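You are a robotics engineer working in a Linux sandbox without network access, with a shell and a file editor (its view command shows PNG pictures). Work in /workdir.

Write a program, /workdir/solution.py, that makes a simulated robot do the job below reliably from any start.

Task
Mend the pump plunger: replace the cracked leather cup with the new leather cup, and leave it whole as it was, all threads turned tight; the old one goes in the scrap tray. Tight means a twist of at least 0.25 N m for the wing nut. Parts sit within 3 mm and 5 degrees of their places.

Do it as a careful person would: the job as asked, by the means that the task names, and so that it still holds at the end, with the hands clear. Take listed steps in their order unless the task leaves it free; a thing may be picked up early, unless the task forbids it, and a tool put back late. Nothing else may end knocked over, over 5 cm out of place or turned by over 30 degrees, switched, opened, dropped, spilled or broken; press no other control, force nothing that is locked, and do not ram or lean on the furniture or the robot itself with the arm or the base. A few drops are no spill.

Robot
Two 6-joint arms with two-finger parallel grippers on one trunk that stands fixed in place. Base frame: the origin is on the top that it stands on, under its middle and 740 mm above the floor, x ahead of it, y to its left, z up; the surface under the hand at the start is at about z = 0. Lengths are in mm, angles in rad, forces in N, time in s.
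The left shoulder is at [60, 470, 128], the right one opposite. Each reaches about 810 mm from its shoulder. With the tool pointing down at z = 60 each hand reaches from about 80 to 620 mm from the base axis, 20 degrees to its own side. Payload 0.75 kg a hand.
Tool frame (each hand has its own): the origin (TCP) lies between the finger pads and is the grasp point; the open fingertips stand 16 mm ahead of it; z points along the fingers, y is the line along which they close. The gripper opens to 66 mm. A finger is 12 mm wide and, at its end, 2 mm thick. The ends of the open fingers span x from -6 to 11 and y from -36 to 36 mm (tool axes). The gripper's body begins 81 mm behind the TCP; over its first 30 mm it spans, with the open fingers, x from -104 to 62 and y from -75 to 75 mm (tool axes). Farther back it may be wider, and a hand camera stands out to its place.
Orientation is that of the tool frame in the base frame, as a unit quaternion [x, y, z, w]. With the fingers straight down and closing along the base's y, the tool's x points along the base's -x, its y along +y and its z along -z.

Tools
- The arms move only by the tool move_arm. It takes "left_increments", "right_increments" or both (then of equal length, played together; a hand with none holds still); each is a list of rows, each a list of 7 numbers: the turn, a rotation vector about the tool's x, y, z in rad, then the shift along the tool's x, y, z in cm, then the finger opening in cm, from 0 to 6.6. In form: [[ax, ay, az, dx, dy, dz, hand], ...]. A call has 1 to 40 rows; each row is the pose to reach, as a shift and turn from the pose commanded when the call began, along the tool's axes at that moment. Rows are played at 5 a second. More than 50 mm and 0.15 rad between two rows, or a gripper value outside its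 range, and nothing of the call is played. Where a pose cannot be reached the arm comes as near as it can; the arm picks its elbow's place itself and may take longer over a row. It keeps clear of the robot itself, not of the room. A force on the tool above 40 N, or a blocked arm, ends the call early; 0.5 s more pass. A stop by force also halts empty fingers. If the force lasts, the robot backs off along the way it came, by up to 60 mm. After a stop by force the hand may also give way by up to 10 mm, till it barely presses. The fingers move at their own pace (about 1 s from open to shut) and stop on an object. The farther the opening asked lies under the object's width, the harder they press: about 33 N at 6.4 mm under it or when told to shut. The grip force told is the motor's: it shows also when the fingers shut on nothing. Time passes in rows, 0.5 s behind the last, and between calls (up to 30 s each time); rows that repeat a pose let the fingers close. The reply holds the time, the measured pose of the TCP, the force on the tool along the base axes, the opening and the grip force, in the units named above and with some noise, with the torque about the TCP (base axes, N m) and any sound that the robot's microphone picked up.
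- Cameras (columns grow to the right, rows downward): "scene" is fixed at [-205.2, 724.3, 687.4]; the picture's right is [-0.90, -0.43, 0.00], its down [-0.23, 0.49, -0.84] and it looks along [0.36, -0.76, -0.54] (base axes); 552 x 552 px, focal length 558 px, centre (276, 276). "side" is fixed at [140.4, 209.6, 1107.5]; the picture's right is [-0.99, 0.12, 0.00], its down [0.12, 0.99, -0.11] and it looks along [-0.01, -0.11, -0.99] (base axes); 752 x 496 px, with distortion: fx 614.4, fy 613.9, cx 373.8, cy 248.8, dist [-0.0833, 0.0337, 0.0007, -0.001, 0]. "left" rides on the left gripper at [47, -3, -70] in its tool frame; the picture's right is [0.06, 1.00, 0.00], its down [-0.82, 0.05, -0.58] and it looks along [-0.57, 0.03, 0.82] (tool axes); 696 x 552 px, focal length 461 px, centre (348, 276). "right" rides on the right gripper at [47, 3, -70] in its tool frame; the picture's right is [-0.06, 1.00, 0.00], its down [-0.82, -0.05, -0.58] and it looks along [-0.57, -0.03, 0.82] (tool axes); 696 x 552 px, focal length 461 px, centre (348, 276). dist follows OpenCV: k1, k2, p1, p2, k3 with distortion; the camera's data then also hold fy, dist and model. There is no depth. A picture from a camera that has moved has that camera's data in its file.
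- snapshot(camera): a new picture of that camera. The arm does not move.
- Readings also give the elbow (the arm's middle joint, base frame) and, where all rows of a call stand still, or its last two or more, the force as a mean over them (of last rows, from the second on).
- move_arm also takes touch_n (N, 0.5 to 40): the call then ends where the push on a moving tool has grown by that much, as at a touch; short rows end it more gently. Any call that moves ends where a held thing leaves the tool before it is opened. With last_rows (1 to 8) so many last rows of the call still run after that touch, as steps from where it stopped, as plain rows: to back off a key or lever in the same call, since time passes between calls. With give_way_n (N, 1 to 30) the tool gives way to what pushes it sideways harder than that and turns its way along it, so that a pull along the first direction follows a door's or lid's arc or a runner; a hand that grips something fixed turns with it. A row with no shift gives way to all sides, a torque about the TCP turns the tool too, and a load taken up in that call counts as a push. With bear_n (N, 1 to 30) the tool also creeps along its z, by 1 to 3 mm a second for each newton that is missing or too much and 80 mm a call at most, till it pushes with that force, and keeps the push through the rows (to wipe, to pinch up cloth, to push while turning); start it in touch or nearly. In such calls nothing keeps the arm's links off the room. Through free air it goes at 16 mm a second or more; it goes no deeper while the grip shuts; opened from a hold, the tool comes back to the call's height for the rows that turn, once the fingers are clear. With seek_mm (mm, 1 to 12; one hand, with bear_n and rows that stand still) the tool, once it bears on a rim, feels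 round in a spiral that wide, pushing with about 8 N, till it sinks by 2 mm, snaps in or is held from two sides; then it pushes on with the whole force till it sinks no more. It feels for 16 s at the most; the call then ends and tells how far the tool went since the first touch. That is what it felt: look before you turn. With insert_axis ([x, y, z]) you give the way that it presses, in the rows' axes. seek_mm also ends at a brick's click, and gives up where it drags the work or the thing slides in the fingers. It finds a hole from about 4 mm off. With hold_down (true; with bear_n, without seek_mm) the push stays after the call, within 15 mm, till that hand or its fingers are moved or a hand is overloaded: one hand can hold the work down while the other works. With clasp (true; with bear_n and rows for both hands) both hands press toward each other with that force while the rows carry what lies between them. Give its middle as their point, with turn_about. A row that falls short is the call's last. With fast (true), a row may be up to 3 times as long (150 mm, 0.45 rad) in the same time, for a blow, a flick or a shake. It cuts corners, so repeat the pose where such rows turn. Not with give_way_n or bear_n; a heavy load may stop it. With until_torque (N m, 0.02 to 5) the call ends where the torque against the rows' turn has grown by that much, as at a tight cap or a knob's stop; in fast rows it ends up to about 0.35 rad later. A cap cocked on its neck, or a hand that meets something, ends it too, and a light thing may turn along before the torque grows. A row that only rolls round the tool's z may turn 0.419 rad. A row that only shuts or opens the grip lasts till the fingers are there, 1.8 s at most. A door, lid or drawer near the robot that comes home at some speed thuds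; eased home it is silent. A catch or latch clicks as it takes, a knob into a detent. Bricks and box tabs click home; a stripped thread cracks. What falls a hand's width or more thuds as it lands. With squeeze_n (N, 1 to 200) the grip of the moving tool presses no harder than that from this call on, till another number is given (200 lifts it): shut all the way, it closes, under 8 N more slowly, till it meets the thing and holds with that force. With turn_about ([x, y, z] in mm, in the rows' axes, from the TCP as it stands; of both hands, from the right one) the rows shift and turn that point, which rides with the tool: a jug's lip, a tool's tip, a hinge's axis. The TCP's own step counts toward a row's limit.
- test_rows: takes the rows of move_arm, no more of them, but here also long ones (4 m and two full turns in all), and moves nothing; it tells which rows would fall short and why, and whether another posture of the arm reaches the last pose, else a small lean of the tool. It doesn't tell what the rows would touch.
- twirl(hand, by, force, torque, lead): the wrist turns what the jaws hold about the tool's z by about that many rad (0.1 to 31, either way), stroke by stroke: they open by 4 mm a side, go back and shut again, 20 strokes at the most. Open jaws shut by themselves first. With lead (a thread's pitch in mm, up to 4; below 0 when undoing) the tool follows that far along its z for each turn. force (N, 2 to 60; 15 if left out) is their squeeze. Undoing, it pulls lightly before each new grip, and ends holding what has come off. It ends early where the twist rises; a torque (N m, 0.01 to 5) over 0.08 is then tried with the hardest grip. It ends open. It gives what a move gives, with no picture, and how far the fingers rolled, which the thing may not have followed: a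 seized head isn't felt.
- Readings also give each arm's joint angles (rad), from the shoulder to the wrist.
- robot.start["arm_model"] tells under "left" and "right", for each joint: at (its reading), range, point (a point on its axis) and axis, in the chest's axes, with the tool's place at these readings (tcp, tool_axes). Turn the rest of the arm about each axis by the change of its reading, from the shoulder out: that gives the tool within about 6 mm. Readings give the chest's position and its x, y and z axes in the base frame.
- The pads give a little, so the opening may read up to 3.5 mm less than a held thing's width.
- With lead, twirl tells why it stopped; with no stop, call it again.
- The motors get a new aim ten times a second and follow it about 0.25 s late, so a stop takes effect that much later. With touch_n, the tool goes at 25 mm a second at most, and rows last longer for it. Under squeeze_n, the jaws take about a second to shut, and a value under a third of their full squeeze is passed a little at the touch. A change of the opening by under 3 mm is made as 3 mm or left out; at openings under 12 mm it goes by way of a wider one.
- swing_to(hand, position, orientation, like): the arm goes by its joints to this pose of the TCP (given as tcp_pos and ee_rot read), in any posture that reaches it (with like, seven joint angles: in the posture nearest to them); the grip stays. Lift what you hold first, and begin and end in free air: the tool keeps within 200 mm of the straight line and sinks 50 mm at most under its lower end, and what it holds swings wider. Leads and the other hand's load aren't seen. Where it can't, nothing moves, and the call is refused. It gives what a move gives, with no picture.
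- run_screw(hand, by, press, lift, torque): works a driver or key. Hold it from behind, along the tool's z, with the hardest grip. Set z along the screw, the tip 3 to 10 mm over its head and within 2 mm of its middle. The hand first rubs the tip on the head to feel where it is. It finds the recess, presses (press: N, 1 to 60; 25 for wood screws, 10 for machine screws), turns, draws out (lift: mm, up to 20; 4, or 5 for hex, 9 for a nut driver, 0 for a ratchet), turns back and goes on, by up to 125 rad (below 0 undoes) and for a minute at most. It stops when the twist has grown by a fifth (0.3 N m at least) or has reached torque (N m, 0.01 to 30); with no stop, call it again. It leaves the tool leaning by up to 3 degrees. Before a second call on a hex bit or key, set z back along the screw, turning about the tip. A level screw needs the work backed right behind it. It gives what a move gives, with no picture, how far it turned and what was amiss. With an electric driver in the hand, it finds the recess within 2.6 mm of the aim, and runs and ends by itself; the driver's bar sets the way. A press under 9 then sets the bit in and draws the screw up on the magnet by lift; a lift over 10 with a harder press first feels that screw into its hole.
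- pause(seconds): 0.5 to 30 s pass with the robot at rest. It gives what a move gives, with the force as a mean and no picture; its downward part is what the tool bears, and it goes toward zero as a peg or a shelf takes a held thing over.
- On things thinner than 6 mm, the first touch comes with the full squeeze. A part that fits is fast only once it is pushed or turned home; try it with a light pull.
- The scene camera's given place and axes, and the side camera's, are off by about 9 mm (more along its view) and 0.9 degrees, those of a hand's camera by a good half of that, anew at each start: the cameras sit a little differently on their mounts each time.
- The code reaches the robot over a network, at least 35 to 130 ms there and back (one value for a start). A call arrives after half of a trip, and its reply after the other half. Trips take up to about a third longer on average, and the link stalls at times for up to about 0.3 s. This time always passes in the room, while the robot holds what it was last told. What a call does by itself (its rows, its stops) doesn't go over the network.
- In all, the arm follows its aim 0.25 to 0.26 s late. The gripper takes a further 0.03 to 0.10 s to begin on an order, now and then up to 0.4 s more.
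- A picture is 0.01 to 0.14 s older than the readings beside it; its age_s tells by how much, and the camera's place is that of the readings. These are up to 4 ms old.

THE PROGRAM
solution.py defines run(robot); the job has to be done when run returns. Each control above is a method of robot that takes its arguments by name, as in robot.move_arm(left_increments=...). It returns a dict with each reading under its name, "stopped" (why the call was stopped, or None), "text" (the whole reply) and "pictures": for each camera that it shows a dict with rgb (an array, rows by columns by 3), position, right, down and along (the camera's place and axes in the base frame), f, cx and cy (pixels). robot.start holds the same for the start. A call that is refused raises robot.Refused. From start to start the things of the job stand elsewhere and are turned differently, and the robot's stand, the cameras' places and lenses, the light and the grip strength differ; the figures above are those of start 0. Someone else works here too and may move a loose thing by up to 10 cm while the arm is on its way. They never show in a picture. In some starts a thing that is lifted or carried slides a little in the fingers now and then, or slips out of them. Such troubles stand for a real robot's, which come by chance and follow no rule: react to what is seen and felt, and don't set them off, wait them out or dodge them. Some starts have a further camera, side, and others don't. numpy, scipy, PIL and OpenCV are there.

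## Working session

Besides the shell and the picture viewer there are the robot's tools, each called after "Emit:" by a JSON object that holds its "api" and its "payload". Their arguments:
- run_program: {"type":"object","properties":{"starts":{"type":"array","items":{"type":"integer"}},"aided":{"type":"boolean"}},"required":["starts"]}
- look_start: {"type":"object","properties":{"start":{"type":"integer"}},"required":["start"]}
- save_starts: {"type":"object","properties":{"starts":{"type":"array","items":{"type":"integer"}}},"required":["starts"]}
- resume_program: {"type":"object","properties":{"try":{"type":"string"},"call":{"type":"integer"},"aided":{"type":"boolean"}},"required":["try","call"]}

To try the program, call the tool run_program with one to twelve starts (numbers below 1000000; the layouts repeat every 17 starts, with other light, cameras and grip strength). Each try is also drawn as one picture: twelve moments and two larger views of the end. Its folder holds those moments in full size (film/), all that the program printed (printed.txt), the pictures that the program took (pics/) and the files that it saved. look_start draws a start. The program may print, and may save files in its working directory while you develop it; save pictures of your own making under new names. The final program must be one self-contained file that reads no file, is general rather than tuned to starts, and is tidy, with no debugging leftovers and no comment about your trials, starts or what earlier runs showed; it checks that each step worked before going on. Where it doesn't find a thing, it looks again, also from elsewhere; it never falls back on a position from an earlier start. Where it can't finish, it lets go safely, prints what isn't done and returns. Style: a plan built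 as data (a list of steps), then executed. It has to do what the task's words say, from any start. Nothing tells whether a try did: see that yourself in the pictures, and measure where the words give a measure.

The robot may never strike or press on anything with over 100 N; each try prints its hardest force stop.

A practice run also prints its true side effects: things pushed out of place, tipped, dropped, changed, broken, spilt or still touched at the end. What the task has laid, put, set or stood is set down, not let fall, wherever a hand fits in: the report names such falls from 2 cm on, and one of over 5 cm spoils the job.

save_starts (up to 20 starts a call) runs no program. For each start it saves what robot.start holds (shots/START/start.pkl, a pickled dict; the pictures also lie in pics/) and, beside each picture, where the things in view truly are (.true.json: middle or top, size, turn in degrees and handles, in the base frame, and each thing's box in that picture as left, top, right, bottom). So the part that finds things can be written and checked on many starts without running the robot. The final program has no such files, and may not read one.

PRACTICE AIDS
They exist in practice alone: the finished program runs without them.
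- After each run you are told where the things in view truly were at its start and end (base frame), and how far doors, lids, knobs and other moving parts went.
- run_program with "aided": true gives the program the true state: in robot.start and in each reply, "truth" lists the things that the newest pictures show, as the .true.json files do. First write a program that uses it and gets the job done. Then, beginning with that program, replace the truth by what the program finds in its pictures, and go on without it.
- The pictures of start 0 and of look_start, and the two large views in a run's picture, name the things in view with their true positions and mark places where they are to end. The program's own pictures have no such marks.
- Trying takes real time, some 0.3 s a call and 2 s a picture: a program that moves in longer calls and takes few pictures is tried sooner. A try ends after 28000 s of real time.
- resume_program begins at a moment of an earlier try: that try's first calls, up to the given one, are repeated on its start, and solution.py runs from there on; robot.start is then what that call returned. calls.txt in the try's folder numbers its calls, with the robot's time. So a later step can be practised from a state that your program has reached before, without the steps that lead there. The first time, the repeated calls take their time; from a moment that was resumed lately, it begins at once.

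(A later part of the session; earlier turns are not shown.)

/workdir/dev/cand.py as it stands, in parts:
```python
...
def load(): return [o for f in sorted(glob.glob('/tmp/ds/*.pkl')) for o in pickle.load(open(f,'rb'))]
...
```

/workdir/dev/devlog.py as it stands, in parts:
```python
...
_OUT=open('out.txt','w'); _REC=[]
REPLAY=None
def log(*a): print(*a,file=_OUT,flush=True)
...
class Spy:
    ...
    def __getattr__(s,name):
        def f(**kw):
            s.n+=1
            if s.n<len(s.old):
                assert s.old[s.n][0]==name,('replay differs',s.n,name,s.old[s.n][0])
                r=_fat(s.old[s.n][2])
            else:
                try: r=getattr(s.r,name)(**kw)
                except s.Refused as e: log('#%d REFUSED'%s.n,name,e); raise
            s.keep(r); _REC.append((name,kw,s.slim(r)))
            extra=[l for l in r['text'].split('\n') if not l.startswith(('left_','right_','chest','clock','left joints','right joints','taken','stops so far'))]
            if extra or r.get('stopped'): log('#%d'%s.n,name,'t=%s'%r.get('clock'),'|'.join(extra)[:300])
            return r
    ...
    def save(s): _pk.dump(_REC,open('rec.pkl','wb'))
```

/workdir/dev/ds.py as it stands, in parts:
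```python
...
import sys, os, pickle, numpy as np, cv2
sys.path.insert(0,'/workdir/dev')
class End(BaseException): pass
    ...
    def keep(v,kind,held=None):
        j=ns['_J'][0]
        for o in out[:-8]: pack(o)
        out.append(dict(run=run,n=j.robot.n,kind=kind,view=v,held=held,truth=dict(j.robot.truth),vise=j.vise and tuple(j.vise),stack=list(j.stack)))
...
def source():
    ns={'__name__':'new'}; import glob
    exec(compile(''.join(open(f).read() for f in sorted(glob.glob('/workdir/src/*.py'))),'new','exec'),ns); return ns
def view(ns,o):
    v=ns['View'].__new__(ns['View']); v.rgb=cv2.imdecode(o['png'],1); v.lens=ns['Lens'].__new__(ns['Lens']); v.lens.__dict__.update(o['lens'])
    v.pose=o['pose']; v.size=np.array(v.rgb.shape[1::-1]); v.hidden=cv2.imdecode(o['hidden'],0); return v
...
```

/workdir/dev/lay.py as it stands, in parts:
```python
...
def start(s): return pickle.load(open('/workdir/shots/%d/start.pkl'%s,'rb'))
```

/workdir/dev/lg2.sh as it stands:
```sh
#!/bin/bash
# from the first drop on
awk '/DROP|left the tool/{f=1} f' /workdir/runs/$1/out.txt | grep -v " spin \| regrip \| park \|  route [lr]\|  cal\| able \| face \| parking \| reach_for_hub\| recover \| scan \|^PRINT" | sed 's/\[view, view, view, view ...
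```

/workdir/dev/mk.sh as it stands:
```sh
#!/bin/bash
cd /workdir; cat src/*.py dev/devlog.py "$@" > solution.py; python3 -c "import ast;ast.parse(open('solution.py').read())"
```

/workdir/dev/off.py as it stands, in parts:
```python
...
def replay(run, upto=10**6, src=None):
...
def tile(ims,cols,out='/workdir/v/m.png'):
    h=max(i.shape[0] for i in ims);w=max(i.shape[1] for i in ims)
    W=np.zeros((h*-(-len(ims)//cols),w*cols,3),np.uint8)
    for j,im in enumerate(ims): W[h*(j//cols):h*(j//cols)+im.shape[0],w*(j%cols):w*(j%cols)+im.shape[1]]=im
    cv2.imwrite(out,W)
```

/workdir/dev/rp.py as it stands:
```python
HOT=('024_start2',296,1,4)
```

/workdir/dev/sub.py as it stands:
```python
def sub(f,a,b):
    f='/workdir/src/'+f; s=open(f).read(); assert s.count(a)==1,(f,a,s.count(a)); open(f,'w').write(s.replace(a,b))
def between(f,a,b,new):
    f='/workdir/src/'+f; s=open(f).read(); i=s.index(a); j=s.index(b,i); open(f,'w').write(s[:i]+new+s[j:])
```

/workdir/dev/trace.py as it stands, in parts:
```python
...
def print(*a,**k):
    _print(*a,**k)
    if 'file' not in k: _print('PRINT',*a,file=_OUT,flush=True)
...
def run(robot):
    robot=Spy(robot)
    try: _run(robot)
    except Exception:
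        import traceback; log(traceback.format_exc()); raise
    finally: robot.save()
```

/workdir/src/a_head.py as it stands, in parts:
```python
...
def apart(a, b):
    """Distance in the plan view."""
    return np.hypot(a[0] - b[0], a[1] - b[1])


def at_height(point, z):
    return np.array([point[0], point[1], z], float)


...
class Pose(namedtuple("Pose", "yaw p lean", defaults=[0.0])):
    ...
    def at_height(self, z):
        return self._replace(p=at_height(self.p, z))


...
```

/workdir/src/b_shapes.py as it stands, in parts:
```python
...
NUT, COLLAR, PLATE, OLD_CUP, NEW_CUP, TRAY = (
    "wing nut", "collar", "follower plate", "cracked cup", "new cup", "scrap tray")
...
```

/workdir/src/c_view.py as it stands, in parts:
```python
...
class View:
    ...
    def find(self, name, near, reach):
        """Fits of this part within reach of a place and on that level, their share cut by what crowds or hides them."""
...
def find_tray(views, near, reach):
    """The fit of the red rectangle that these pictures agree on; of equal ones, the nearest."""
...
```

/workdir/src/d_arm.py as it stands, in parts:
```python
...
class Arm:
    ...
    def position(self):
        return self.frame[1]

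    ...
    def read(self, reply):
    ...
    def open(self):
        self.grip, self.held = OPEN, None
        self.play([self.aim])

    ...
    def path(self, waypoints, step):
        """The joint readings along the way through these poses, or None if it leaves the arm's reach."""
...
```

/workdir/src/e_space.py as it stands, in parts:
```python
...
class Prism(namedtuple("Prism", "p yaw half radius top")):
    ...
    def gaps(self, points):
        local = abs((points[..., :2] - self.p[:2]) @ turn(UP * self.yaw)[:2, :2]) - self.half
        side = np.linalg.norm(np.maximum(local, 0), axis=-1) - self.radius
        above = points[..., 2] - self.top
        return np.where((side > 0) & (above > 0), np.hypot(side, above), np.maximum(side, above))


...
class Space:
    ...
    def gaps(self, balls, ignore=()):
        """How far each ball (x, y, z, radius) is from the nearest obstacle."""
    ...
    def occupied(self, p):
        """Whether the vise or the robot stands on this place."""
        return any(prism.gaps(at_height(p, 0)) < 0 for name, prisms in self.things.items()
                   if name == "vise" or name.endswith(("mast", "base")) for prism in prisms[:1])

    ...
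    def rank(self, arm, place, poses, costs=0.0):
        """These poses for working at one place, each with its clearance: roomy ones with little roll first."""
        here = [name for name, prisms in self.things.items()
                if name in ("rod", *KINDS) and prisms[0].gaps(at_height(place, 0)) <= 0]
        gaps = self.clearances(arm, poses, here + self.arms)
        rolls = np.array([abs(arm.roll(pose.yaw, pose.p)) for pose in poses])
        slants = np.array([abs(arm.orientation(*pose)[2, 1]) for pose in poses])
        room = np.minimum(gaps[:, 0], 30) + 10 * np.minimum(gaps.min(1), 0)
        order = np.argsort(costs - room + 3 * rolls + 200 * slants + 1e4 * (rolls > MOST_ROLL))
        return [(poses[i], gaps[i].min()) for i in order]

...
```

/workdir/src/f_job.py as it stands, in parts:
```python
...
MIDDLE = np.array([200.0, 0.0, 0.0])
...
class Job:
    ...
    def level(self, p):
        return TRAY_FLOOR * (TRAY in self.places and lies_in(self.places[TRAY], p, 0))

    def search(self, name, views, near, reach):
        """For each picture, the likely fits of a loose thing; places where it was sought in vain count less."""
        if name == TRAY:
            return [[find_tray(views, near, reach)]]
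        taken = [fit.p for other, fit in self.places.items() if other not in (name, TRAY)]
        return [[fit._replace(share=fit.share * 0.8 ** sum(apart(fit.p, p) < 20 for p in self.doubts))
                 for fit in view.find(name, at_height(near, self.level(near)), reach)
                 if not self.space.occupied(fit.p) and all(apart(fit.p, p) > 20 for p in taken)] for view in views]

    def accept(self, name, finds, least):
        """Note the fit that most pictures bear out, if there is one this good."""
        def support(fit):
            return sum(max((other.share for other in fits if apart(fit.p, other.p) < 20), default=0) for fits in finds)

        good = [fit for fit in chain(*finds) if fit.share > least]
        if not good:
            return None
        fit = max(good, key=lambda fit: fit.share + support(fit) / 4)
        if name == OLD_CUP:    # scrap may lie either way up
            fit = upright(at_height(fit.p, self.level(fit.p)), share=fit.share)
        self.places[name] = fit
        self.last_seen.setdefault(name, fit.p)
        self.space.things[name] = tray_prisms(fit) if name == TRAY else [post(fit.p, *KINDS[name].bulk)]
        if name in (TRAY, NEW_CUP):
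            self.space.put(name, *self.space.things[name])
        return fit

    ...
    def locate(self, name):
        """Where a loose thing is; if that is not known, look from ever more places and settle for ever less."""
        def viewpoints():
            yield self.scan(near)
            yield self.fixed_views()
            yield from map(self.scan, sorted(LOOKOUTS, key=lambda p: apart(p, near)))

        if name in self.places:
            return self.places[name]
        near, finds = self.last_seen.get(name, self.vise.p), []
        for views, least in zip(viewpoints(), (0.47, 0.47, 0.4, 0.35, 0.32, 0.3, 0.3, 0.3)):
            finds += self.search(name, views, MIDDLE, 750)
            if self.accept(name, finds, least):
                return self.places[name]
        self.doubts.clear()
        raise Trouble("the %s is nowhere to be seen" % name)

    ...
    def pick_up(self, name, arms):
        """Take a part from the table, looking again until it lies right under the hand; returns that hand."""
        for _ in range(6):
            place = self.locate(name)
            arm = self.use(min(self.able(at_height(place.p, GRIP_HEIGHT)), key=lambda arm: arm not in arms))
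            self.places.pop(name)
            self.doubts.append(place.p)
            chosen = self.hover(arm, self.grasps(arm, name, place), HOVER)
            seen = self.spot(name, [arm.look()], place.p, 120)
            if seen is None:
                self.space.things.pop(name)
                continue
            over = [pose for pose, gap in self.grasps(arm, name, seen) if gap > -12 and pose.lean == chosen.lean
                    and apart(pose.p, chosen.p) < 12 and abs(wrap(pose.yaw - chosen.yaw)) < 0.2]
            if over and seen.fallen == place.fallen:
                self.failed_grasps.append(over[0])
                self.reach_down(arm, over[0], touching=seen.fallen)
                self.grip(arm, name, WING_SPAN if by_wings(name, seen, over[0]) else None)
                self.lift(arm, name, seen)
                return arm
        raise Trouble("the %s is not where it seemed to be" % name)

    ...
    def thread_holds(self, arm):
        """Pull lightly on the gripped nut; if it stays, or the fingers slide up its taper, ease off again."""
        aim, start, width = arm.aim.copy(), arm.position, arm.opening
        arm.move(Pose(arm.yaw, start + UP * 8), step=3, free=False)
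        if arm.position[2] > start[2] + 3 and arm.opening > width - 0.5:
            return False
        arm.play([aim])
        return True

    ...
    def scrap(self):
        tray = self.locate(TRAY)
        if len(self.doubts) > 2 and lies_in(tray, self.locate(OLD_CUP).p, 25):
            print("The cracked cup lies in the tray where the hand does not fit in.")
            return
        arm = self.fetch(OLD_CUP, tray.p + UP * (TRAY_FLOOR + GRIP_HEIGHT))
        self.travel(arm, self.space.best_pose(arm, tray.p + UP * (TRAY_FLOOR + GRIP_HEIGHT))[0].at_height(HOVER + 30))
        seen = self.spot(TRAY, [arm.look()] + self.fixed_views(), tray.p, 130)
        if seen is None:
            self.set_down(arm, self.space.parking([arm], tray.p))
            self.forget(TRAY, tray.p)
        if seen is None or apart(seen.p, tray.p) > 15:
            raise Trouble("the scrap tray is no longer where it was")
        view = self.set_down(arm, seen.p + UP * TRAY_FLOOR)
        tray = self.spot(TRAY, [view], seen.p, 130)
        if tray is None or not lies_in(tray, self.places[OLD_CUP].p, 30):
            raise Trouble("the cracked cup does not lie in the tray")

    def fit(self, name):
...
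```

```bash
cd /workdir && python3 - <<'E'
import sys; sys.path.insert(0,'dev')
from sub import *
sub('f_job.py','''        if arm.position[2] > start[2] + 3 and arm.opening > width - 0.5:''','''        if arm.position[2] > start[2] + 3 and arm.opening > width - 0.5 and arm.force[2] > -12:''')
s=open('dev/devlog.py').read()
s=s.replace("""            s.n+=1
""","""            s.n+=1
            if s.n>len(s.old)+CAP and s.old==[]: raise KeyboardInterrupt('dev cap')
""").replace("REPLAY=None","REPLAY=None; CAP=900")
s=s.replace("if extra or r.get('stopped'):","if extra and extra!=['every row is in reach'] or r.get('stopped'):")
open('dev/devlog.py','w').write(s)
s=open('dev/trace.py').read()
s=s.replace("    finally: robot.save()","    except KeyboardInterrupt: print('dev cap reached')\n    finally: robot.save()")
open('dev/trace.py','w').write(s)
E
echo "HOT=('027_start211',131,1,10)" > dev/rp.py && dev/mk.sh dev/trace.py dev/hot.py dev/rp.py; sed -n 120,133p runs/027_start211/calls.txt | cut -c1-100; grep -c . runs/027_start211/calls.txt; python3 -c "
import pickle
rec=pickle.load(open('runs/027_start211/rec.pkl','rb')); print(len(rec)); print([(i,r[0]) for i,r in enumerate(rec)][120:134])"
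```

```text
120 185.0 s move_arm
121 185.1 s snapshot
122 185.3 s test_rows
123 188.5 s move_arm
124 188.5 s snapshot
125 188.7 s test_rows
126 191.9 s move_arm
127 192.0 s snapshot
128 192.1 s test_rows
129 195.3 s move_arm
130 195.4 s snapshot
131 198.8 s test_rows
132 205.8 s move_arm
133 205.8 s snapshot
972
973
[(120, 'move_arm'), (121, 'snapshot'), (122, 'test_rows'), (123, 'move_arm'), (124, 'snapshot'), (125, 'test_rows'), (126, 'move_arm'), (127, 'snapshot'), (128, 'test_rows'), (129, 'move_arm'), (130, 'snapshot'), (131, 'test_rows'), (132, 'move_arm'), (133, 'snapshot')]
```

```bash
cd /workdir && echo "HOT=('027_start211',130,1,10)" > dev/rp.py && dev/mk.sh dev/trace.py dev/hot.py dev/rp.py
```

```text
(no output)
```

Emit:
{"api": "resume_program", "payload": {"try": "027_start211", "call": 130}}

```text
start 211: the program ran to its end; ended at 610 s after 275 calls; force stops 1, the hardest at 44 N; side effects: none; picture: runs/028_start211/film.png
truly, at the start (base frame, mm): new leather cup middle [101.0, 184.0, 9.0], turned -39.0 degrees; follower plate middle [184.0, -28.0, 130.0], turned 135.0 degrees; spacer collar middle [184.0, -28.0, 144.0], turned 135.0 degrees; wing nut middle [184.0, -28.0, 163.0], turned 135.0 degrees; cracked leather cup middle [184.0, -28.0, 113.0], turned 135.0 degrees; scrap top [345.0, -232.0, 4.0], turned 113.0 degrees; scrap tray middle [345.0, -232.0, 14.0], turned 113.0 degrees; pump grease tin middle [240.0, -396.0, 35.0], turned 155.0 degrees; pipe paste tin middle [71.0, -283.0, 25.0], turned 155.0 degrees
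truly, at the end (base frame, mm): new leather cup middle [101.0, 184.0, 9.0], turned -39.0 degrees; follower plate middle [184.0, -28.0, 130.0], turned 135.0 degrees; spacer collar middle [184.0, -28.0, 144.0], turned 135.0 degrees; wing nut middle [242.0, -126.0, 13.0], turned 48.0 degrees; cracked leather cup middle [184.0, -28.0, 113.0], turned 135.0 degrees; scrap top [350.0, -227.0, 4.0], turned 112.0 degrees; scrap tray middle [350.0, -227.0, 14.0], turned 112.0 degrees; pipe paste tin middle [71.0, -283.0, 25.0], turned 155.0 degrees; pump grease tin middle [240.0, -396.0, 35.0], turned 155.0 degrees; leaflet middle [-211.0, -69.0, 133.0], turned 128.0 degrees
Trying to lay the wing nut aside: the right arm met something (stopped in row 5 (right hand): the force on the tool passed its limit at 44 N (the readings are from after the stop); the commanded pose is now the measured one).
Trying to lay the wing nut aside: the wing nut is nowhere to be seen.
```

```bash
cd /workdir; grep -v " park \| able \| scan " runs/028_start211/out.txt | grep -v "to \[.* 325.\] roll" | cut -c1-220 | head -60
```

```text
HOT at lay the wing nut aside
#130-130 recover [] -> None  
=== #130 lay the wing nut aside t=195.3
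#145 spot wing nut 0.47 -> Fit([ 309.4 -136.4    0.1] yaw 45 tilt 0.0 sh 0.64)  | others [(-109, 431, 0, 0.19), (85, -266, 0, 0.14)]
#146   route right via [ 265. -128.  326.] to [ 309. -136.   62.] roll 0.25 lean 0.00 gaps 88..17..17 stretch 0.72
#147 hover Pose([ 309.4 -136.4   18.6] yaw 248 lean 0.00) rank 0 gap -7
#148 spot wing nut 0.26 -> Fit([ 311.  -135.5   -0.3] yaw 44 tilt 0.0 sh 0.44)  | others []
#151 move_arm t=245.1 stopped in row 5 (right hand): the force on the tool passed its limit at 44 N (the readings are from after the stop); the commanded pose is now the measured one
#148-151 reach_down [R, Pose([ 311.  -135.5   18.2] yaw 246 lean 0.00)] TROUBLE the right arm met something (stopped in row 5 (right hand): the force on the tool passed its limit at 44 N (the readings are from after the 
PRINT Trying to lay the wing nut aside: the right arm met something (stopped in row 5 (right hand): the force on the tool passed its limit at 44 N (the readings are from after the stop); the commanded pose is now the mea
#151-152 recover [] -> None  
#153   route right via [ 310. -130.   62.] to [ 306. -130.   62.] roll -1.75 lean 0.50 gaps 17..15..15 stretch 0.73
#154 hover Pose([ 306.  -130.3   20.6] yaw 134 lean 0.50) rank 0 gap -0
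#155 spot wing nut 0.26 -> None  | others [(310, -136, 0, 0.19)]
#170 spot wing nut 0.47 -> None  | others [(309, -136, 0, 0.41), (309, -135, 0, 0.4)]
#172 spot wing nut 0.47 -> None  | others [(309, -136, 0, 0.41), (309, -135, 0, 0.4)]
#187 spot wing nut 0.4 -> Fit([ 309.2 -136.3   -0. ] yaw 43 tilt 0.0 sh 0.41)  | others [(88, -278, 0, 0.28), (-67, -434, 99, 0.28)]
#188   route right via [ 282. -125.  324.] to [ 304. -131.   62.] roll -1.76 lean 0.50 gaps 83..14..14 stretch 0.72
#189 hover Pose([ 304.2 -131.    20.8] yaw 133 lean 0.50) rank 0 gap -1
#190 spot wing nut 0.26 -> None  | others [(310, -136, 0, 0.19)]
#205 spot wing nut 0.47 -> None  | others [(308, -135, 0, 0.34), (309, -136, 0, 0.32)]
#207 spot wing nut 0.47 -> None  | others [(308, -135, 0, 0.34), (309, -136, 0, 0.32)]
#222 spot wing nut 0.4 -> None  | others [(308, -135, 0, 0.34), (309, -136, 0, 0.32)]
#237 spot wing nut 0.35 -> None  | others [(308, -135, 0, 0.34), (309, -136, 0, 0.32)]
#252 spot wing nut 0.32 -> Fit([ 308.8 -135.6    0.1] yaw 43 tilt 0.0 sh 0.34)  | others [(97, -278, 100, 0.29), (895, 263, 0, 0.27)]
#253   route right via [ 143. -187.  325.] to [ 307. -133.   62.] roll -1.75 lean 0.25 gaps 50..18..18 stretch 0.72
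#254 hover Pose([ 306.6 -133.2   20.4] yaw 133 lean 0.25) rank 0 gap -2
#255 spot wing nut 0.26 -> None  | others [(318, -115, 127, 0.14), (314, -132, 0, 0.08)]
#270 spot wing nut 0.47 -> None  | others [(309, -135, 0, 0.28), (308, -136, 0, 0.25)]
#272 spot wing nut 0.47 -> None  | others [(309, -135, 0, 0.28), (308, -136, 0, 0.25)]
#287 spot wing nut 0.4 -> None  | others [(309, -135, 0, 0.28), (85, -278, 0, 0.26)]
#302 spot wing nut 0.35 -> None  | others [(99, -281, 97, 0.3), (309, -135, 0, 0.28)]
#317 spot wing nut 0.32 -> None  | others [(99, -281, 97, 0.3), (309, -135, 0, 0.28)]
#319-321 face [L, [180.5  -21.98  30.  ], 0, 325.00] -> None [143.9 125.4 320.2] roll -0.00 F[-1.  6. -5.] Mz 0.05 op 66.0 
#322   cal left n 1 pts 116/117 med 0.25 moved [-2.01  2.68  0.21]  [ 1.44 -0.46  0.54 -2.4   0.09  3.74]
#322-324 face [L, [180.5  -21.98  30.  ], 1.30, 325.00] -> None [102.2 109.1 323.5] roll 0.43 F[-1.  6. -5.] Mz -0.03 op 66.0 
#325   cal left n 2 pts 106/107 med 0.37 moved [ 0.81 -1.16 -0.53]  [ 1.4  -0.48  0.68 -2.84 -0.3   3.63]
#325-327 face [L, [180.5  -21.98  30.  ], -1.30, 325.00] -> None [276.1  98.8 326.1] roll -1.18 F[-6. 10. -7.] Mz 0.00 op 66.0 
#328   cal left n 3 pts 97/97 med 0.31 moved [-0.09  0.91 -1.72]  [ 1.43 -0.28  0.27 -3.11 -0.19  3.61]
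#343 spot wing nut 0.3 -> None  | others [(99, -281, 97, 0.3), (309, -135, 0, 0.28)]
#358 spot wing nut 0.3 -> None  | others [(99, -281, 97, 0.3), (309, -135, 0, 0.28)]
#373 spot wing nut 0.3 -> None  | others [(99, -281, 97, 0.3), (309, -135, 0, 0.28)]
PRINT Trying to lay the wing nut aside: the wing nut is nowhere to be seen.
#373-373 recover [] -> None  
#388 spot wing nut 0.47 -> Fit([ 309.3 -135.6   -0. ] yaw 43 tilt 0.0 sh 0.78)  | others [(85, -268, 0, 0.19), (-117, 431, 0, 0.16)]
#389   route right via [ 263. -125.  324.] to [ 304. -130.   62.] roll -1.76 lean 0.50 gaps 88..13..13 stretch 0.73
#390 hover Pose([ 304.3 -130.3   20.9] yaw 133 lean 0.50) rank 0 gap -1
#391 spot wing nut 0.26 -> Fit([ 311.  -136.4   -0.4] yaw 43 tilt 0.0 sh 0.35)  | others []
#391-393 reach_down [R, Pose([ 306.  -131.1   20.4] yaw 133 lean 0.50)] -> None [ 306.6 -131.5   20.8] roll -1.76 F[0. 2. 2.] Mz -0.06 op 66.0 
#393-394 grip [R, wing nut, [47, 57]] -> None [ 307.3 -131.9   19.9] roll -1.76 F[-0.  1.  2.] Mz -0.11 op 52.4 
#394-395 lift [R, wing nut, Fit([ 311.  -136.4   -0.4] yaw 43 tilt 0.0 sh 0.35)] -> None [ 305.1 -133.8   54.2] roll -1.76 F[ 0.  1. -5.] Mz 0.07 op 52.4 Fit([ 4.5 -0.  20.7] yaw 90 tilt 151.5 sh 1.00)
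#395-395 parking [[R], [180.5  -21.98   0.  ]] -> [ 240. -120.    0.]  
#396   route right via [ 275. -129.  220.] to [ 244. -124.   62.] roll 1.32 lean 0.50 gaps 33..33..41 stretch 0.68
#397 hover Pose([ 244.4 -124.    20.4] yaw -42 lean 0.50) rank 0 gap 25
#398-398 sight_hold [view] -> None [ 245.1 -125.    63.1] roll 1.32 F[0. 2. 2.] Mz 0.10 op 52.4 Fit([ 4.5 -0.  20.7] yaw 90 tilt 151.5 sh 0.00)
#403   route right via [ 243. -122.  220.] to [ 240. -120.   62.] roll -1.57 lean 0.00 gaps 36..25..25 stretch 0.69
#405 spot wing nut 0.26 -> Fit([ 240.8 -119.    -0.7] yaw 48 tilt 0.0 sh 0.80)  | others [(223, -132, 0, 0.22), (252, -100, 0, 0.19)]
#395-405 set_down [R, [ 240. -120.    0.]] -> view [ 240.  -119.2   63.6] roll -1.58 F[-0.  1.  3.] Mz 0.01 op 66.0 
```

```bash
cd /workdir && python3 - <<'E'
import sys; sys.path.insert(0,'dev')
from sub import *
sub('e_space.py','''        room = np.minimum(gaps[:, 0], 30) + 10 * np.minimum(gaps.min(1), 0)''','''        room = np.minimum(gaps[:, 0], 30) + np.minimum(gaps, 0) @ [25, 10]''')
between('f_job.py','''    def search(self''','''    def accept(self''','''    def search(self, name, views, near, reach):
        """For each picture, the likely fits of a loose thing."""
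        if name == TRAY:
            return [[find_tray(views, near, reach)]]
        taken = [fit.p for other, fit in self.places.items() if other not in (name, TRAY)]
        return [[fit for fit in view.find(name, at_height(near, self.level(near)), reach)
                 if not self.space.occupied(fit.p) and all(apart(fit.p, p) > 20 for p in taken)] for view in views]

    def doubted(self, fit):
        """A fit counts less for each time that its place was tried in vain."""
        return fit._replace(share=fit.share * 0.8 ** sum(apart(fit.p, p) < 20 for p in self.doubts))

''')
sub('f_job.py','''            finds += self.search(name, views, MIDDLE, 750)
''','''            finds += [list(map(self.doubted, fits)) for fits in self.search(name, views, MIDDLE, 750)]
''')
sub('f_job.py','''                self.space.things.pop(name)
                continue
''','''                self.space.things.pop(name)
                continue
            self.doubts.pop()
''')
sub('f_job.py','''        if len(self.doubts) > 2 and lies_in''','''        if len(self.doubts + self.failed_grasps) > 2 and lies_in''')
E
dev/mk.sh dev/trace.py dev/drop.py
```

```text
(no output)
```

Emit:
{"api": "run_program", "payload": {"starts": [17,18,19,22,23,24], "aided": true}}

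```text
start 17: the program ran to its end; ended at 699 s after 472 calls; force stops 0; side effects: pl nut was dropped, not set down; picture: runs/029_start17/film.png
truly, at the start (base frame, mm): new leather cup middle [84.0, 110.0, 9.0], turned 133.0 degrees; follower plate middle [184.0, 42.0, 130.0], turned 135.0 degrees; spacer collar middle [184.0, 42.0, 144.0], turned 135.0 degrees; wing nut middle [184.0, 42.0, 163.0], turned 135.0 degrees; cracked leather cup middle [184.0, 42.0, 113.0], turned 135.0 degrees; scrap top [294.0, -137.0, 4.0], turned 121.0 degrees; pump grease tin middle [240.0, -325.0, 35.0], turned 155.0 degrees; scrap tray middle [294.0, -137.0, 14.0], turned 121.0 degrees
truly, at the end (base frame, mm): new leather cup middle [183.0, 42.0, 113.0], turned 146.0 degrees; follower plate middle [183.0, 42.0, 130.0], turned 132.0 degrees; spacer collar middle [184.0, 42.0, 144.0], turned 128.0 degrees; wing nut middle [184.0, 42.0, 163.0], turned 36.0 degrees; cracked leather cup middle [294.0, -141.0, 13.0], turned 113.0 degrees; scrap top [294.0, -137.0, 4.0], turned 121.0 degrees; pump grease tin middle [240.0, -325.0, 35.0], turned 155.0 degrees; pipe paste tin middle [71.0, -212.0, 25.0], turned 155.0 degrees; scrap tray middle [294.0, -137.0, 14.0], turned 121.0 degrees
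Trying to lay the wing nut aside: the wing nut left the fingers.
Trying to lay the wing nut aside: the wing nut left the fingers.
Trying to lay the wing nut aside: the wing nut left the fingers.
Trying to lay the wing nut aside: the wing nut left the fingers.
The wing nut is tightened with 0.48 N m.
The plunger is mended.

start 18: the program ran to its end; ended at 1198 s after 900 calls; force stops 0; side effects: none; picture: runs/029_start18/film.png
truly, at the start (base frame, mm): new leather cup middle [100.0, 168.0, 9.0], turned -19.0 degrees; follower plate middle [184.0, -28.0, 130.0], turned 135.0 degrees; spacer collar middle [184.0, -28.0, 144.0], turned 135.0 degrees; wing nut middle [184.0, -28.0, 163.0], turned 135.0 degrees; cracked leather cup middle [184.0, -28.0, 113.0], turned 135.0 degrees; scrap top [365.0, -41.0, 4.0], turned 142.0 degrees; scrap tray middle [365.0, -41.0, 14.0], turned 142.0 degrees; pipe paste tin middle [71.0, -283.0, 25.0], turned 155.0 degrees; pump grease tin middle [240.0, -396.0, 35.0], turned 155.0 degrees
truly, at the end (base frame, mm): new leather cup middle [184.0, -28.0, 113.0], turned -13.0 degrees; follower plate middle [179.0, -272.0, 22.0], turned 25.0 degrees; spacer collar middle [94.0, -184.0, 6.0], turned 118.0 degrees; wing nut middle [254.0, -145.0, 13.0], turned 95.0 degrees; cracked leather cup middle [363.0, -39.0, 13.0], turned 86.0 degrees; scrap top [366.0, -42.0, 4.0], turned 141.0 degrees; pump grease tin middle [240.0, -396.0, 35.0], turned 155.0 degrees; pipe paste tin middle [58.0, -299.0, 25.0], turned 152.0 degrees; scrap tray middle [366.0, -42.0, 14.0], turned 141.0 degrees
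Trying to lay the collar aside: the collar left the fingers.
Trying to lay the follower plate aside: the follower plate left the fingers.
Trying to lay the follower plate aside: the follower plate left the fingers.
Trying to lay the follower plate aside: the follower plate left the fingers.
Trying to fit the follower plate: the follower plate does not lie where it was set down.
Trying to fit the follower plate: the follower plate is nowhere to be seen.
dev cap reached

start 19: the program ran to its end; ended at 488 s after 315 calls; force stops 0; side effects: none; picture: runs/029_start19/film.png
truly, at the start (base frame, mm): new leather cup middle [105.0, 339.0, 9.0], turned -173.0 degrees; follower plate middle [160.0, 100.0, 130.0], turned 90.0 degrees; spacer collar middle [160.0, 100.0, 144.0], turned 90.0 degrees; wing nut middle [160.0, 100.0, 163.0], turned 90.0 degrees; cracked leather cup middle [160.0, 100.0, 113.0], turned 90.0 degrees; scrap top [206.0, -122.0, 4.0], turned 53.0 degrees
truly, at the end (base frame, mm): new leather cup middle [103.0, 339.0, 9.0], turned -174.0 degrees; follower plate middle [160.0, 100.0, 130.0], turned 90.0 degrees; spacer collar middle [160.0, 100.0, 144.0], turned 90.0 degrees; wing nut middle [127.0, 297.0, 10.0], turned 41.0 degrees; cracked leather cup middle [160.0, 100.0, 113.0], turned 90.0 degrees; scrap top [206.0, -122.0, 4.0], turned 53.0 degrees
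Trying to lay the wing nut aside: the wing nut left the fingers.
Trying to lay the wing nut aside: the wing nut left the fingers.
Trying to lay the wing nut aside: the left arm fell short of its aim.
Trying to lay the wing nut aside: the wing nut left the fingers.
Trying to lay the wing nut aside: the wing nut is not where it seemed to be.
Trying to lay the wing nut aside: the wing nut is not where it seemed to be.
Trying to lay the wing nut aside: the wing nut is not where it seemed to be.
Trying to lay the wing nut aside: the wing nut is not where it seemed to be.
Trying to lay the wing nut aside: the wing nut is not where it seemed to be.
Trying to lay the wing nut aside: the wing nut is not where it seemed to be.
Not done: lay the wing nut aside; lay the collar aside; lay the follower plate aside; put the cracked cup in the scrap tray; fit the new cup; fit the follower plate; fit the collar; start the wing nut on its thread; run the wing nut down; tighten the wing nut; draw the hands back.

start 22: the program ran to its end; ended at 733 s after 510 calls; force stops 0; side effects: none; picture: runs/029_start22/film.png
truly, at the start (base frame, mm): new leather cup middle [253.0, -188.0, 9.0], turned 72.0 degrees; follower plate middle [219.0, -64.0, 130.0], turned 135.0 degrees; spacer collar middle [219.0, -64.0, 144.0], turned 135.0 degrees; wing nut middle [219.0, -64.0, 163.0], turned 135.0 degrees; cracked leather cup middle [219.0, -64.0, 113.0], turned 135.0 degrees; scrap top [387.0, -88.0, 4.0], turned 165.0 degrees; pump grease tin middle [276.0, -431.0, 35.0], turned 155.0 degrees; pipe paste tin middle [106.0, -318.0, 25.0], turned 155.0 degrees; scrap tray middle [387.0, -88.0, 14.0], turned 165.0 degrees
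truly, at the end (base frame, mm): 
Trying to lay the collar aside: the collar left the fingers.
Trying to lay the collar aside: the collar left the fingers.
Trying to lay the collar aside: the collar left the fingers.
Trying to lay the follower plate aside: the follower plate left the fingers.
Trying to lay the follower plate aside: the follower plate left the fingers.
Trying to put the cracked cup in the scrap tray: the cracked cup left the fingers.
The wing nut is tightened with 0.53 N m.
The plunger is mended.

start 23: the program ran to its end; ended at 531 s after 301 calls; force stops 0; side effects: none; picture: runs/029_start23/film.png
truly, at the start (base frame, mm): new leather cup middle [134.0, 239.0, 9.0], turned -130.0 degrees; follower plate middle [160.0, 100.0, 130.0], turned 90.0 degrees; spacer collar middle [160.0, 100.0, 144.0], turned 90.0 degrees; wing nut middle [160.0, 100.0, 163.0], turned 90.0 degrees; cracked leather cup middle [160.0, 100.0, 113.0], turned 90.0 degrees; scrap top [263.0, -130.0, 4.0], turned 52.0 degrees
truly, at the end (base frame, mm): new leather cup middle [134.0, 239.0, 9.0], turned -130.0 degrees; follower plate middle [160.0, 100.0, 130.0], turned 90.0 degrees; spacer collar middle [160.0, 100.0, 144.0], turned 90.0 degrees; wing nut middle [313.0, 49.0, 9.0], turned 15.0 degrees; cracked leather cup middle [160.0, 100.0, 113.0], turned 90.0 degrees; scrap top [263.0, -130.0, 4.0], turned 52.0 degrees
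Trying to lay the wing nut aside: the wing nut left the fingers.
Trying to lay the wing nut aside: the wing nut is not where it seemed to be.
Trying to lay the wing nut aside: the wing nut is not where it seemed to be.
Trying to lay the wing nut aside: the wing nut is not where it seemed to be.
Trying to lay the wing nut aside: the wing nut is not where it seemed to be.
Trying to lay the wing nut aside: the wing nut is not where it seemed to be.
Trying to lay the wing nut aside: the wing nut is not where it seemed to be.
Trying to lay the wing nut aside: the wing nut is not where it seemed to be.
Trying to lay the wing nut aside: the wing nut is not where it seemed to be.
Trying to lay the wing nut aside: the wing nut is not where it seemed to be.
Not done: lay the wing nut aside; lay the collar aside; lay the follower plate aside; put the cracked cup in the scrap tray; fit the new cup; fit the follower plate; fit the collar; start the wing nut on its thread; run the wing nut down; tighten the wing nut; draw the hands back.

start 24: the program ran to its end; ended at 471 s after 307 calls; force stops 0; side effects: none; picture: runs/029_start24/film.png
truly, at the start (base frame, mm): new leather cup middle [101.0, 184.0, 9.0], turned -39.0 degrees; follower plate middle [184.0, -28.0, 130.0], turned 135.0 degrees; spacer collar middle [184.0, -28.0, 144.0], turned 135.0 degrees; wing nut middle [184.0, -28.0, 163.0], turned 135.0 degrees; cracked leather cup middle [184.0, -28.0, 113.0], turned 135.0 degrees; scrap top [345.0, -232.0, 4.0], turned 113.0 degrees; scrap tray middle [345.0, -232.0, 14.0], turned 113.0 degrees; pipe paste tin middle [71.0, -283.0, 25.0], turned 155.0 degrees; pump grease tin middle [240.0, -396.0, 35.0], turned 155.0 degrees
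truly, at the end (base frame, mm): new leather cup middle [101.0, 184.0, 9.0], turned -39.0 degrees; follower plate middle [184.0, -28.0, 130.0], turned 135.0 degrees; spacer collar middle [184.0, -28.0, 144.0], turned 135.0 degrees; wing nut middle [166.0, -196.0, 10.0], turned 103.0 degrees; cracked leather cup middle [184.0, -28.0, 113.0], turned 135.0 degrees; scrap top [345.0, -232.0, 4.0], turned 113.0 degrees; pump grease tin middle [240.0, -396.0, 35.0], turned 155.0 degrees; pipe paste tin middle [71.0, -283.0, 25.0], turned 155.0 degrees; scrap tray middle [345.0, -232.0, 14.0], turned 113.0 degrees
Trying to lay the wing nut aside: the wing nut left the fingers.
Trying to lay the wing nut aside: the wing nut left the fingers.
Trying to lay the wing nut aside: the wing nut left the fingers.
Trying to lay the wing nut aside: the wing nut left the fingers.
Trying to lay the wing nut aside: the wing nut is not where it seemed to be.
Trying to lay the wing nut aside: the wing nut is not where it seemed to be.
Trying to lay the wing nut aside: the wing nut is not where it seemed to be.
Trying to lay the wing nut aside: the wing nut is not where it seemed to be.
Trying to lay the wing nut aside: the wing nut is not where it seemed to be.
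Trying to lay the wing nut aside: the wing nut is not where it seemed to be.
Not done: lay the wing nut aside; lay the collar aside; lay the follower plate aside; put the cracked cup in the scrap tray; fit the new cup; fit the follower plate; fit the collar; start the wing nut on its thread; run the wing nut down; tighten the wing nut; draw the hands back.
```

```bash
cd /workdir; dev/lg2.sh 029_start23 210 | head -24; echo; dev/lg2.sh 029_start24 210 | tail -n +30 | grep -A14 "DROP" | tail -16; echo; dev/lg2.sh 029_start19 210 | grep -A12 DROP | tail -13
```

```text
#86 DROP wing nut row 19 at [316. 112. 222.] rod+ [157.  16. 222.]
#84-86 set_down [L, [320. 100.   0.]] TROUBLE the wing nut left the fingers
#87-90 shows_on_rod [L, wing nut] -> False rod+[ -1.6  11.8 211.2] roll -0.01 F[-0. -1.  3.] Mz 0.01 op 66.0 
#105 spot wing nut 0.47 -> Fit([314.4  34.   17.3] yaw -165 tilt 125.9 sh 0.74)  TRUE [313.0, 49.0] z-8.0 yaw 15.0 tilt 125 | others [(-100, -415, 0, 0.26), (333, 52, 0, 0.23)]
#107 hover Pose([308.5  55.6  17.3] yaw 105 lean 0.60) rank 0 gap 18
#108 spot wing nut 0.26 -> Fit([310.1  42.9  27.9] yaw 169 tilt 180.0 sh 0.35)  TRUE [313.0, 49.0] z-8.0 yaw 15.0 tilt 125 | others [(333, 55, 99, 0.23)]
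#110 hover Pose([311.1  48.3  15.6] yaw 259 lean -0.60) rank 0 gap 24
#111 spot wing nut 0.26 -> Fit([313.8  34.4  16.2] yaw -165 tilt 124.7 sh 0.80)  TRUE [313.0, 49.0] z-8.0 yaw 15.0 tilt 125 | others [(332, 49, 0, 0.21), (288, 38, 0, 0.19)]
#113 hover Pose([308.1  56.3  17.3] yaw 105 lean 0.60) rank 0 gap 18
#114 spot wing nut 0.26 -> Fit([310.1  42.9  27.1] yaw 170 tilt 180.0 sh 0.39)  TRUE [313.0, 49.0] z-8.0 yaw 15.0 tilt 125 | others [(333, 55, 101, 0.24)]
#116 hover Pose([311.   48.4  15.6] yaw 260 lean -0.60) rank 0 gap 24
#117 spot wing nut 0.26 -> Fit([313.8  34.5  16.3] yaw -165 tilt 124.6 sh 0.80)  TRUE [313.0, 49.0] z-8.0 yaw 15.0 tilt 125 | others [(333, 50, 0, 0.23), (287, 39, 0, 0.19)]
#119 hover Pose([307.9  56.4  17.3] yaw 105 lean 0.60) rank 0 gap 17
#120 spot wing nut 0.26 -> Fit([304.   33.2  15.1] yaw 89 tilt 95.7 sh 0.30)  TRUE [313.0, 49.0] z-8.0 yaw 15.0 tilt 125 | others [(324, 47, 0, 0.24), (302, 55, 103, 0.13)]
#122 hover Pose([328.8  33.6  15.6] yaw 181 lean -0.60) rank 0 gap 41
#123 spot wing nut 0.26 -> Fit([314.3  34.   16.2] yaw -166 tilt 124.8 sh 0.81)  TRUE [313.0, 49.0] z-8.0 yaw 15.0 tilt 125 | others [(331, 47, 0, 0.21), (287, 38, 0, 0.18)]
#125 hover Pose([308.5  55.9  17.3] yaw 105 lean 0.60) rank 0 gap 18
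#126 spot wing nut 0.26 -> Fit([314.7  29.3  -0.4] yaw 91 tilt 0.0 sh 0.27)  TRUE [313.0, 49.0] z-8.0 yaw 15.0 tilt 125 | others [(333, 55, 98, 0.25), (298, 40, 0, 0.23)]
#128 hover Pose([314.7  29.3  18.1] yaw 113 lean 0.00) rank 0 gap 39
#129 spot wing nut 0.26 -> Fit([313.9  34.   16.8] yaw -166 tilt 124.0 sh 0.73)  TRUE [313.0, 49.0] z-8.0 yaw 15.0 tilt 125 | others [(326, 51, 0, 0.23), (288, 37, 0, 0.23)]
#131 hover Pose([308.1  56.1  17.3] yaw 105 lean 0.60) rank 0 gap 18
#132 spot wing nut 0.26 -> Fit([317.2  28.2  -1.1] yaw 123 tilt 0.0 sh 0.28)  TRUE [313.0, 49.0] z-8.0 yaw 15.0 tilt 125 | others [(333, 55, 101, 0.23), (293, 28, 113, 0.17)]
#134 hover Pose([317.2  28.2  17.4] yaw 101 lean 0.00) rank 0 gap 35
#135 spot wing nut 0.26 -> Fit([314.   33.7  16.7] yaw -166 tilt 124.1 sh 0.70)  TRUE [313.0, 49.0] z-8.0 yaw 15.0 tilt 125 | others [(290, 34, 103, 0.18), (334, 46, 101, 0.17)]

#178 DROP wing nut row 12 at [282. -91. 329.] rod+ [101. -68. 329.]
#176-178 set_down [R, [  70. -180.    0.]] TROUBLE the wing nut left the fingers
#179-182 shows_on_rod [R, wing nut] -> False rod+[ -4.5  -8.6 210.3] roll -0.00 F[ 3. 10.  2.] Mz 0.02 op 66.0 
#197 spot wing nut 0.47 -> Fit([ 177.3 -187.3   13.2] yaw -76 tilt 99.6 sh 0.75)  TRUE [166.0, -196.0] z-10.0 yaw 103.0 tilt 100 | others [(178, -213, 126, 0.41), (102, 366, 126, 0.28)]
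#199 hover Pose([ 156.2 -193.6   16.9] yaw -163 lean 0.30) rank 0 gap 2
#200 spot wing nut 0.26 -> Fit([ 177.3 -187.4   -1.3] yaw 67 tilt 0.0 sh 0.36)  TRUE [166.0, -196.0] z-10.0 yaw 103.0 tilt 100 | others [(169, -215, 101, 0.26), (152, -184, 134, 0.26)]
#202 hover Pose([ 177.3 -187.4   17.2] yaw 89 lean 0.00) rank 0 gap 30
#203 spot wing nut 0.26 -> Fit([ 178.  -187.4   12.3] yaw -77 tilt 98.9 sh 0.75)  TRUE [166.0, -196.0] z-10.0 yaw 103.0 tilt 100 | others [(168, -212, 180, 0.27), (161, -168, 0, 0.19)]
#205 hover Pose([ 156.7 -193.2   16.9] yaw -165 lean 0.30) rank 0 gap -0
#206 spot wing nut 0.26 -> Fit([ 177.8 -187.9   -1.7] yaw 65 tilt 0.0 sh 0.37)  TRUE [166.0, -196.0] z-10.0 yaw 103.0 tilt 100 | others [(161, -205, 127, 0.28), (138, -112, 100, 0.1)]
#208 hover Pose([ 177.8 -187.9   16.8] yaw 267 lean 0.00) rank 0 gap 22
#209 spot wing nut 0.26 -> Fit([ 178.4 -187.2   12.8] yaw -77 tilt 99.1 sh 0.74)  TRUE [166.0, -196.0] z-10.0 yaw 103.0 tilt 100 | others [(176, -215, 94, 0.23)]
#211 hover Pose([ 157.2 -193.2   16.9] yaw -164 lean 0.30) rank 0 gap -0
#212 spot wing nut 0.26 -> Fit([ 168.1 -190.9   16.1] yaw 93 tilt 126.9 sh 0.35)  TRUE [166.0, -196.0] z-10.0 yaw 103.0 tilt 100 | others [(144, -115, 0, 0.09)]
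#214 hover Pose([ 189.1 -189.8   15.6] yaw 183 lean -0.60) rank 0 gap 2

#174 DROP wing nut row 16 at [131. 276.  64.] rod+ [-27. 182.  64.]
#172-174 set_down [L, [100. 230.   0.]] TROUBLE the wing nut left the fingers
#190 spot wing nut 0.47 -> Fit([137.3 282.4  14.1] yaw -138 tilt 101.6 sh 0.68)  TRUE [127.0, 297.0] z-10.0 yaw 41.0 tilt 100 | others [(-117, -413, 125, 0.22), (-65, -419, 101, 0.16)]
#192 hover Pose([121.8 297.9  16.9] yaw 135 lean 0.30) rank 0 gap 1
#193 spot wing nut 0.26 -> Fit([135.9 282.9  -0.5] yaw 7 tilt 0.0 sh 0.34)  TRUE [127.0, 297.0] z-10.0 yaw 41.0 tilt 100 | others [(108, 276, 132, 0.25), (134, 305, 135, 0.15)]
#195 hover Pose([135.9 282.9  18. ] yaw 164 lean 0.00) rank 0 gap 4
#196 spot wing nut 0.26 -> Fit([136.8 281.7  13.4] yaw -139 tilt 100.1 sh 0.67)  TRUE [127.0, 297.0] z-10.0 yaw 41.0 tilt 100 | others [(111, 271, 95, 0.21), (145, 306, 0, 0.18)]
#198 hover Pose([121.7 297.7  16.9] yaw 133 lean 0.30) rank 0 gap 2
#199 spot wing nut 0.26 -> Fit([136.  282.8  -0.6] yaw 6 tilt 0.0 sh 0.32)  TRUE [127.0, 297.0] z-10.0 yaw 41.0 tilt 100 | others [(108, 276, 134, 0.25), (135, 305, 136, 0.15)]
#201 hover Pose([136.  282.8  17.9] yaw 163 lean 0.00) rank 0 gap 4
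#202 spot wing nut 0.26 -> Fit([136.9 281.4  13.5] yaw -139 tilt 100.5 sh 0.61)  TRUE [127.0, 297.0] z-10.0 yaw 41.0 tilt 100 | others [(112, 271, 96, 0.22), (145, 305, 0, 0.19)]
#204 hover Pose([121.8 297.4  16.9] yaw 133 lean 0.30) rank 0 gap 3
#205 spot wing nut 0.26 -> Fit([136.  282.9  -0.7] yaw 6 tilt 0.0 sh 0.33)  TRUE [127.0, 297.0] z-10.0 yaw 41.0 tilt 100 | others [(109, 276, 133, 0.27), (134, 305, 135, 0.14)]
```

```bash
cd /workdir && cat > /tmp/a.py <<'E'
import sys; sys.path.insert(0,'/workdir/dev')
from off import *
from ds import source
new=source(); import pickle
ims=[]; keep=[]
for run,n0,ns_ in (('029_start23',105,(108,120)),('029_start24',197,(200,212)),('029_start19',190,(193,199))):
    ns,views,arms=replay(run,ns_[-1])
    for n in ns_:
        v=views[n]; keep.append(dict(run=run,n=n,png=cv2.imencode('.png',v.rgb)[1],lens=dict(v.lens.__dict__),pose=v.pose,hidden=cv2.imencode('.png',v.hidden)[1]))
        ims.append(cv2.resize(v.rgb[...,::-1].copy(),None,fx=.7,fy=.7))
pickle.dump(keep,open('/tmp/close.pkl','wb'))
tile(ims,3)
E
python3 /tmp/a.py >/dev/null; dev/lg2.sh 029_start18 210 | awk '/=== .* fit the foll/{f=1} f' | head -24
```

```text
=== #312 fit the follower plate t=441.1
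#316 hover Pose([ 193.3 -295.8   16.6] yaw 225 lean -0.60) rank 0 gap 20
#317 spot follower plate 0.26 -> Fit([ 190.2 -298.4   16.2] yaw 0 tilt 180.0 sh 0.69)  TRUE [182.0, -304.0] z0.0 yaw 62.0 tilt 180 | others [(236, -379, 180, 0.04)]
#317-321 reach_down [R, Pose([ 193.3 -295.3   16.6] yaw 225 lean -0.60)] -> None [ 193.3 -295.7   15.9] roll -0.13 F[2. 2. 3.] Mz -0.08 op 66.1 
#321-322 grip [R, follower plate, None] -> None [ 193.1 -295.9   15.7] roll -0.13 F[0. 1. 4.] Mz -0.04 op 44.5 
#322-323 lift [R, follower plate, Fit([ 190.2 -298.4   16.2] yaw 0 tilt 180.0 sh 0.69)] -> None [ 192.6 -297.    60.6] roll -0.13 F[ 1.  1. -5.] Mz 0.02 op 44.5 Fit([3.4 0.  1.7] yaw -129 tilt 34.4 sh 1.00)
#325 hover Pose([ 190.5 -281.    28.4] yaw -244 lean 0.82) rank 0 gap 29
#326-326 sight_hold [view] -> None [ 191.2 -282.6   60.6] roll -2.08 F[-0. -4. -0.] Mz 0.11 op 44.5 Fit([ 3.1 -0.2  1.3] yaw -130 tilt 34.2 sh 0.57) TRUE [187.0, -295.0] z25.0 yaw -1.0 tilt 99
#328-330 tip_over [R] -> None [ 182.  -258.6   17.3] roll -2.17 F[-0. -9. 13.] Mz 0.08 op 44.1 
#335 spot follower plate 0.26 -> None  TRUE [179.0, -272.0] z-9.0 yaw 25.0 tilt 90 | others [(187, -249, 0, 0.17)]
#323-335 set_down [R, [ 190. -280.    0.]] TROUBLE the follower plate does not lie where it was set down
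#350 spot follower plate 0.47 -> None  TRUE [179.0, -272.0] z-9.0 yaw 25.0 tilt 90 | others [(183, -262, 0, 0.29), (186, -262, 0, 0.28)]
#352 spot follower plate 0.47 -> Fit([ 187.  -279.9   -1.5] yaw 0 tilt 0.0 sh 0.63)  TRUE [179.0, -272.0] z-9.0 yaw 25.0 tilt 90 | others [(177, -256, 0, 0.19), (237, -378, 0, 0.18)]
#354 hover Pose([ 187.  -279.9   17. ] yaw -109 lean 0.00) rank 0 gap 29
#355 spot follower plate 0.26 -> None  TRUE [179.0, -272.0] z-9.0 yaw 25.0 tilt 90 | others [(188, -248, 0, 0.18)]
#370 spot follower plate 0.47 -> None  TRUE [179.0, -272.0] z-9.0 yaw 25.0 tilt 90 | others [(184, -261, 0, 0.21), (186, -262, 0, 0.21)]
#372 spot follower plate 0.47 -> Fit([ 187.  -280.    -1.5] yaw 0 tilt 0.0 sh 0.50)  TRUE [179.0, -272.0] z-9.0 yaw 25.0 tilt 90 | others [(238, -367, 180, 0.22), (176, -257, 0, 0.19)]
#374 hover Pose([ 187. -280.   17.] yaw -94 lean 0.00) rank 0 gap 33
#375 spot follower plate 0.26 -> None  TRUE [179.0, -272.0] z-9.0 yaw 25.0 tilt 90 | others [(182, -247, 0, 0.21)]
#390 spot follower plate 0.47 -> None  TRUE [179.0, -272.0] z-9.0 yaw 25.0 tilt 90 | others [(186, -262, 0, 0.19), (177, -256, 0, 0.18)]
#392 spot follower plate 0.47 -> None  TRUE [179.0, -272.0] z-9.0 yaw 25.0 tilt 90 | others [(187, -279, 0, 0.4), (237, -379, 0, 0.19)]
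#407 spot follower plate 0.4 -> Fit([ 187.1 -279.9   -1.5] yaw 0 tilt 0.0 sh 0.40)  TRUE [179.0, -272.0] z-9.0 yaw 25.0 tilt 90 | others [(178, -258, 0, 0.36), (178, -256, 180, 0.29)]
#409 hover Pose([ 187.1 -279.9   17. ] yaw -109 lean 0.00) rank 0 gap 29
#410 spot follower plate 0.26 -> None  TRUE [179.0, -272.0] z-9.0 yaw 25.0 tilt 90 | others [(190, -250, 0, 0.24)]
```

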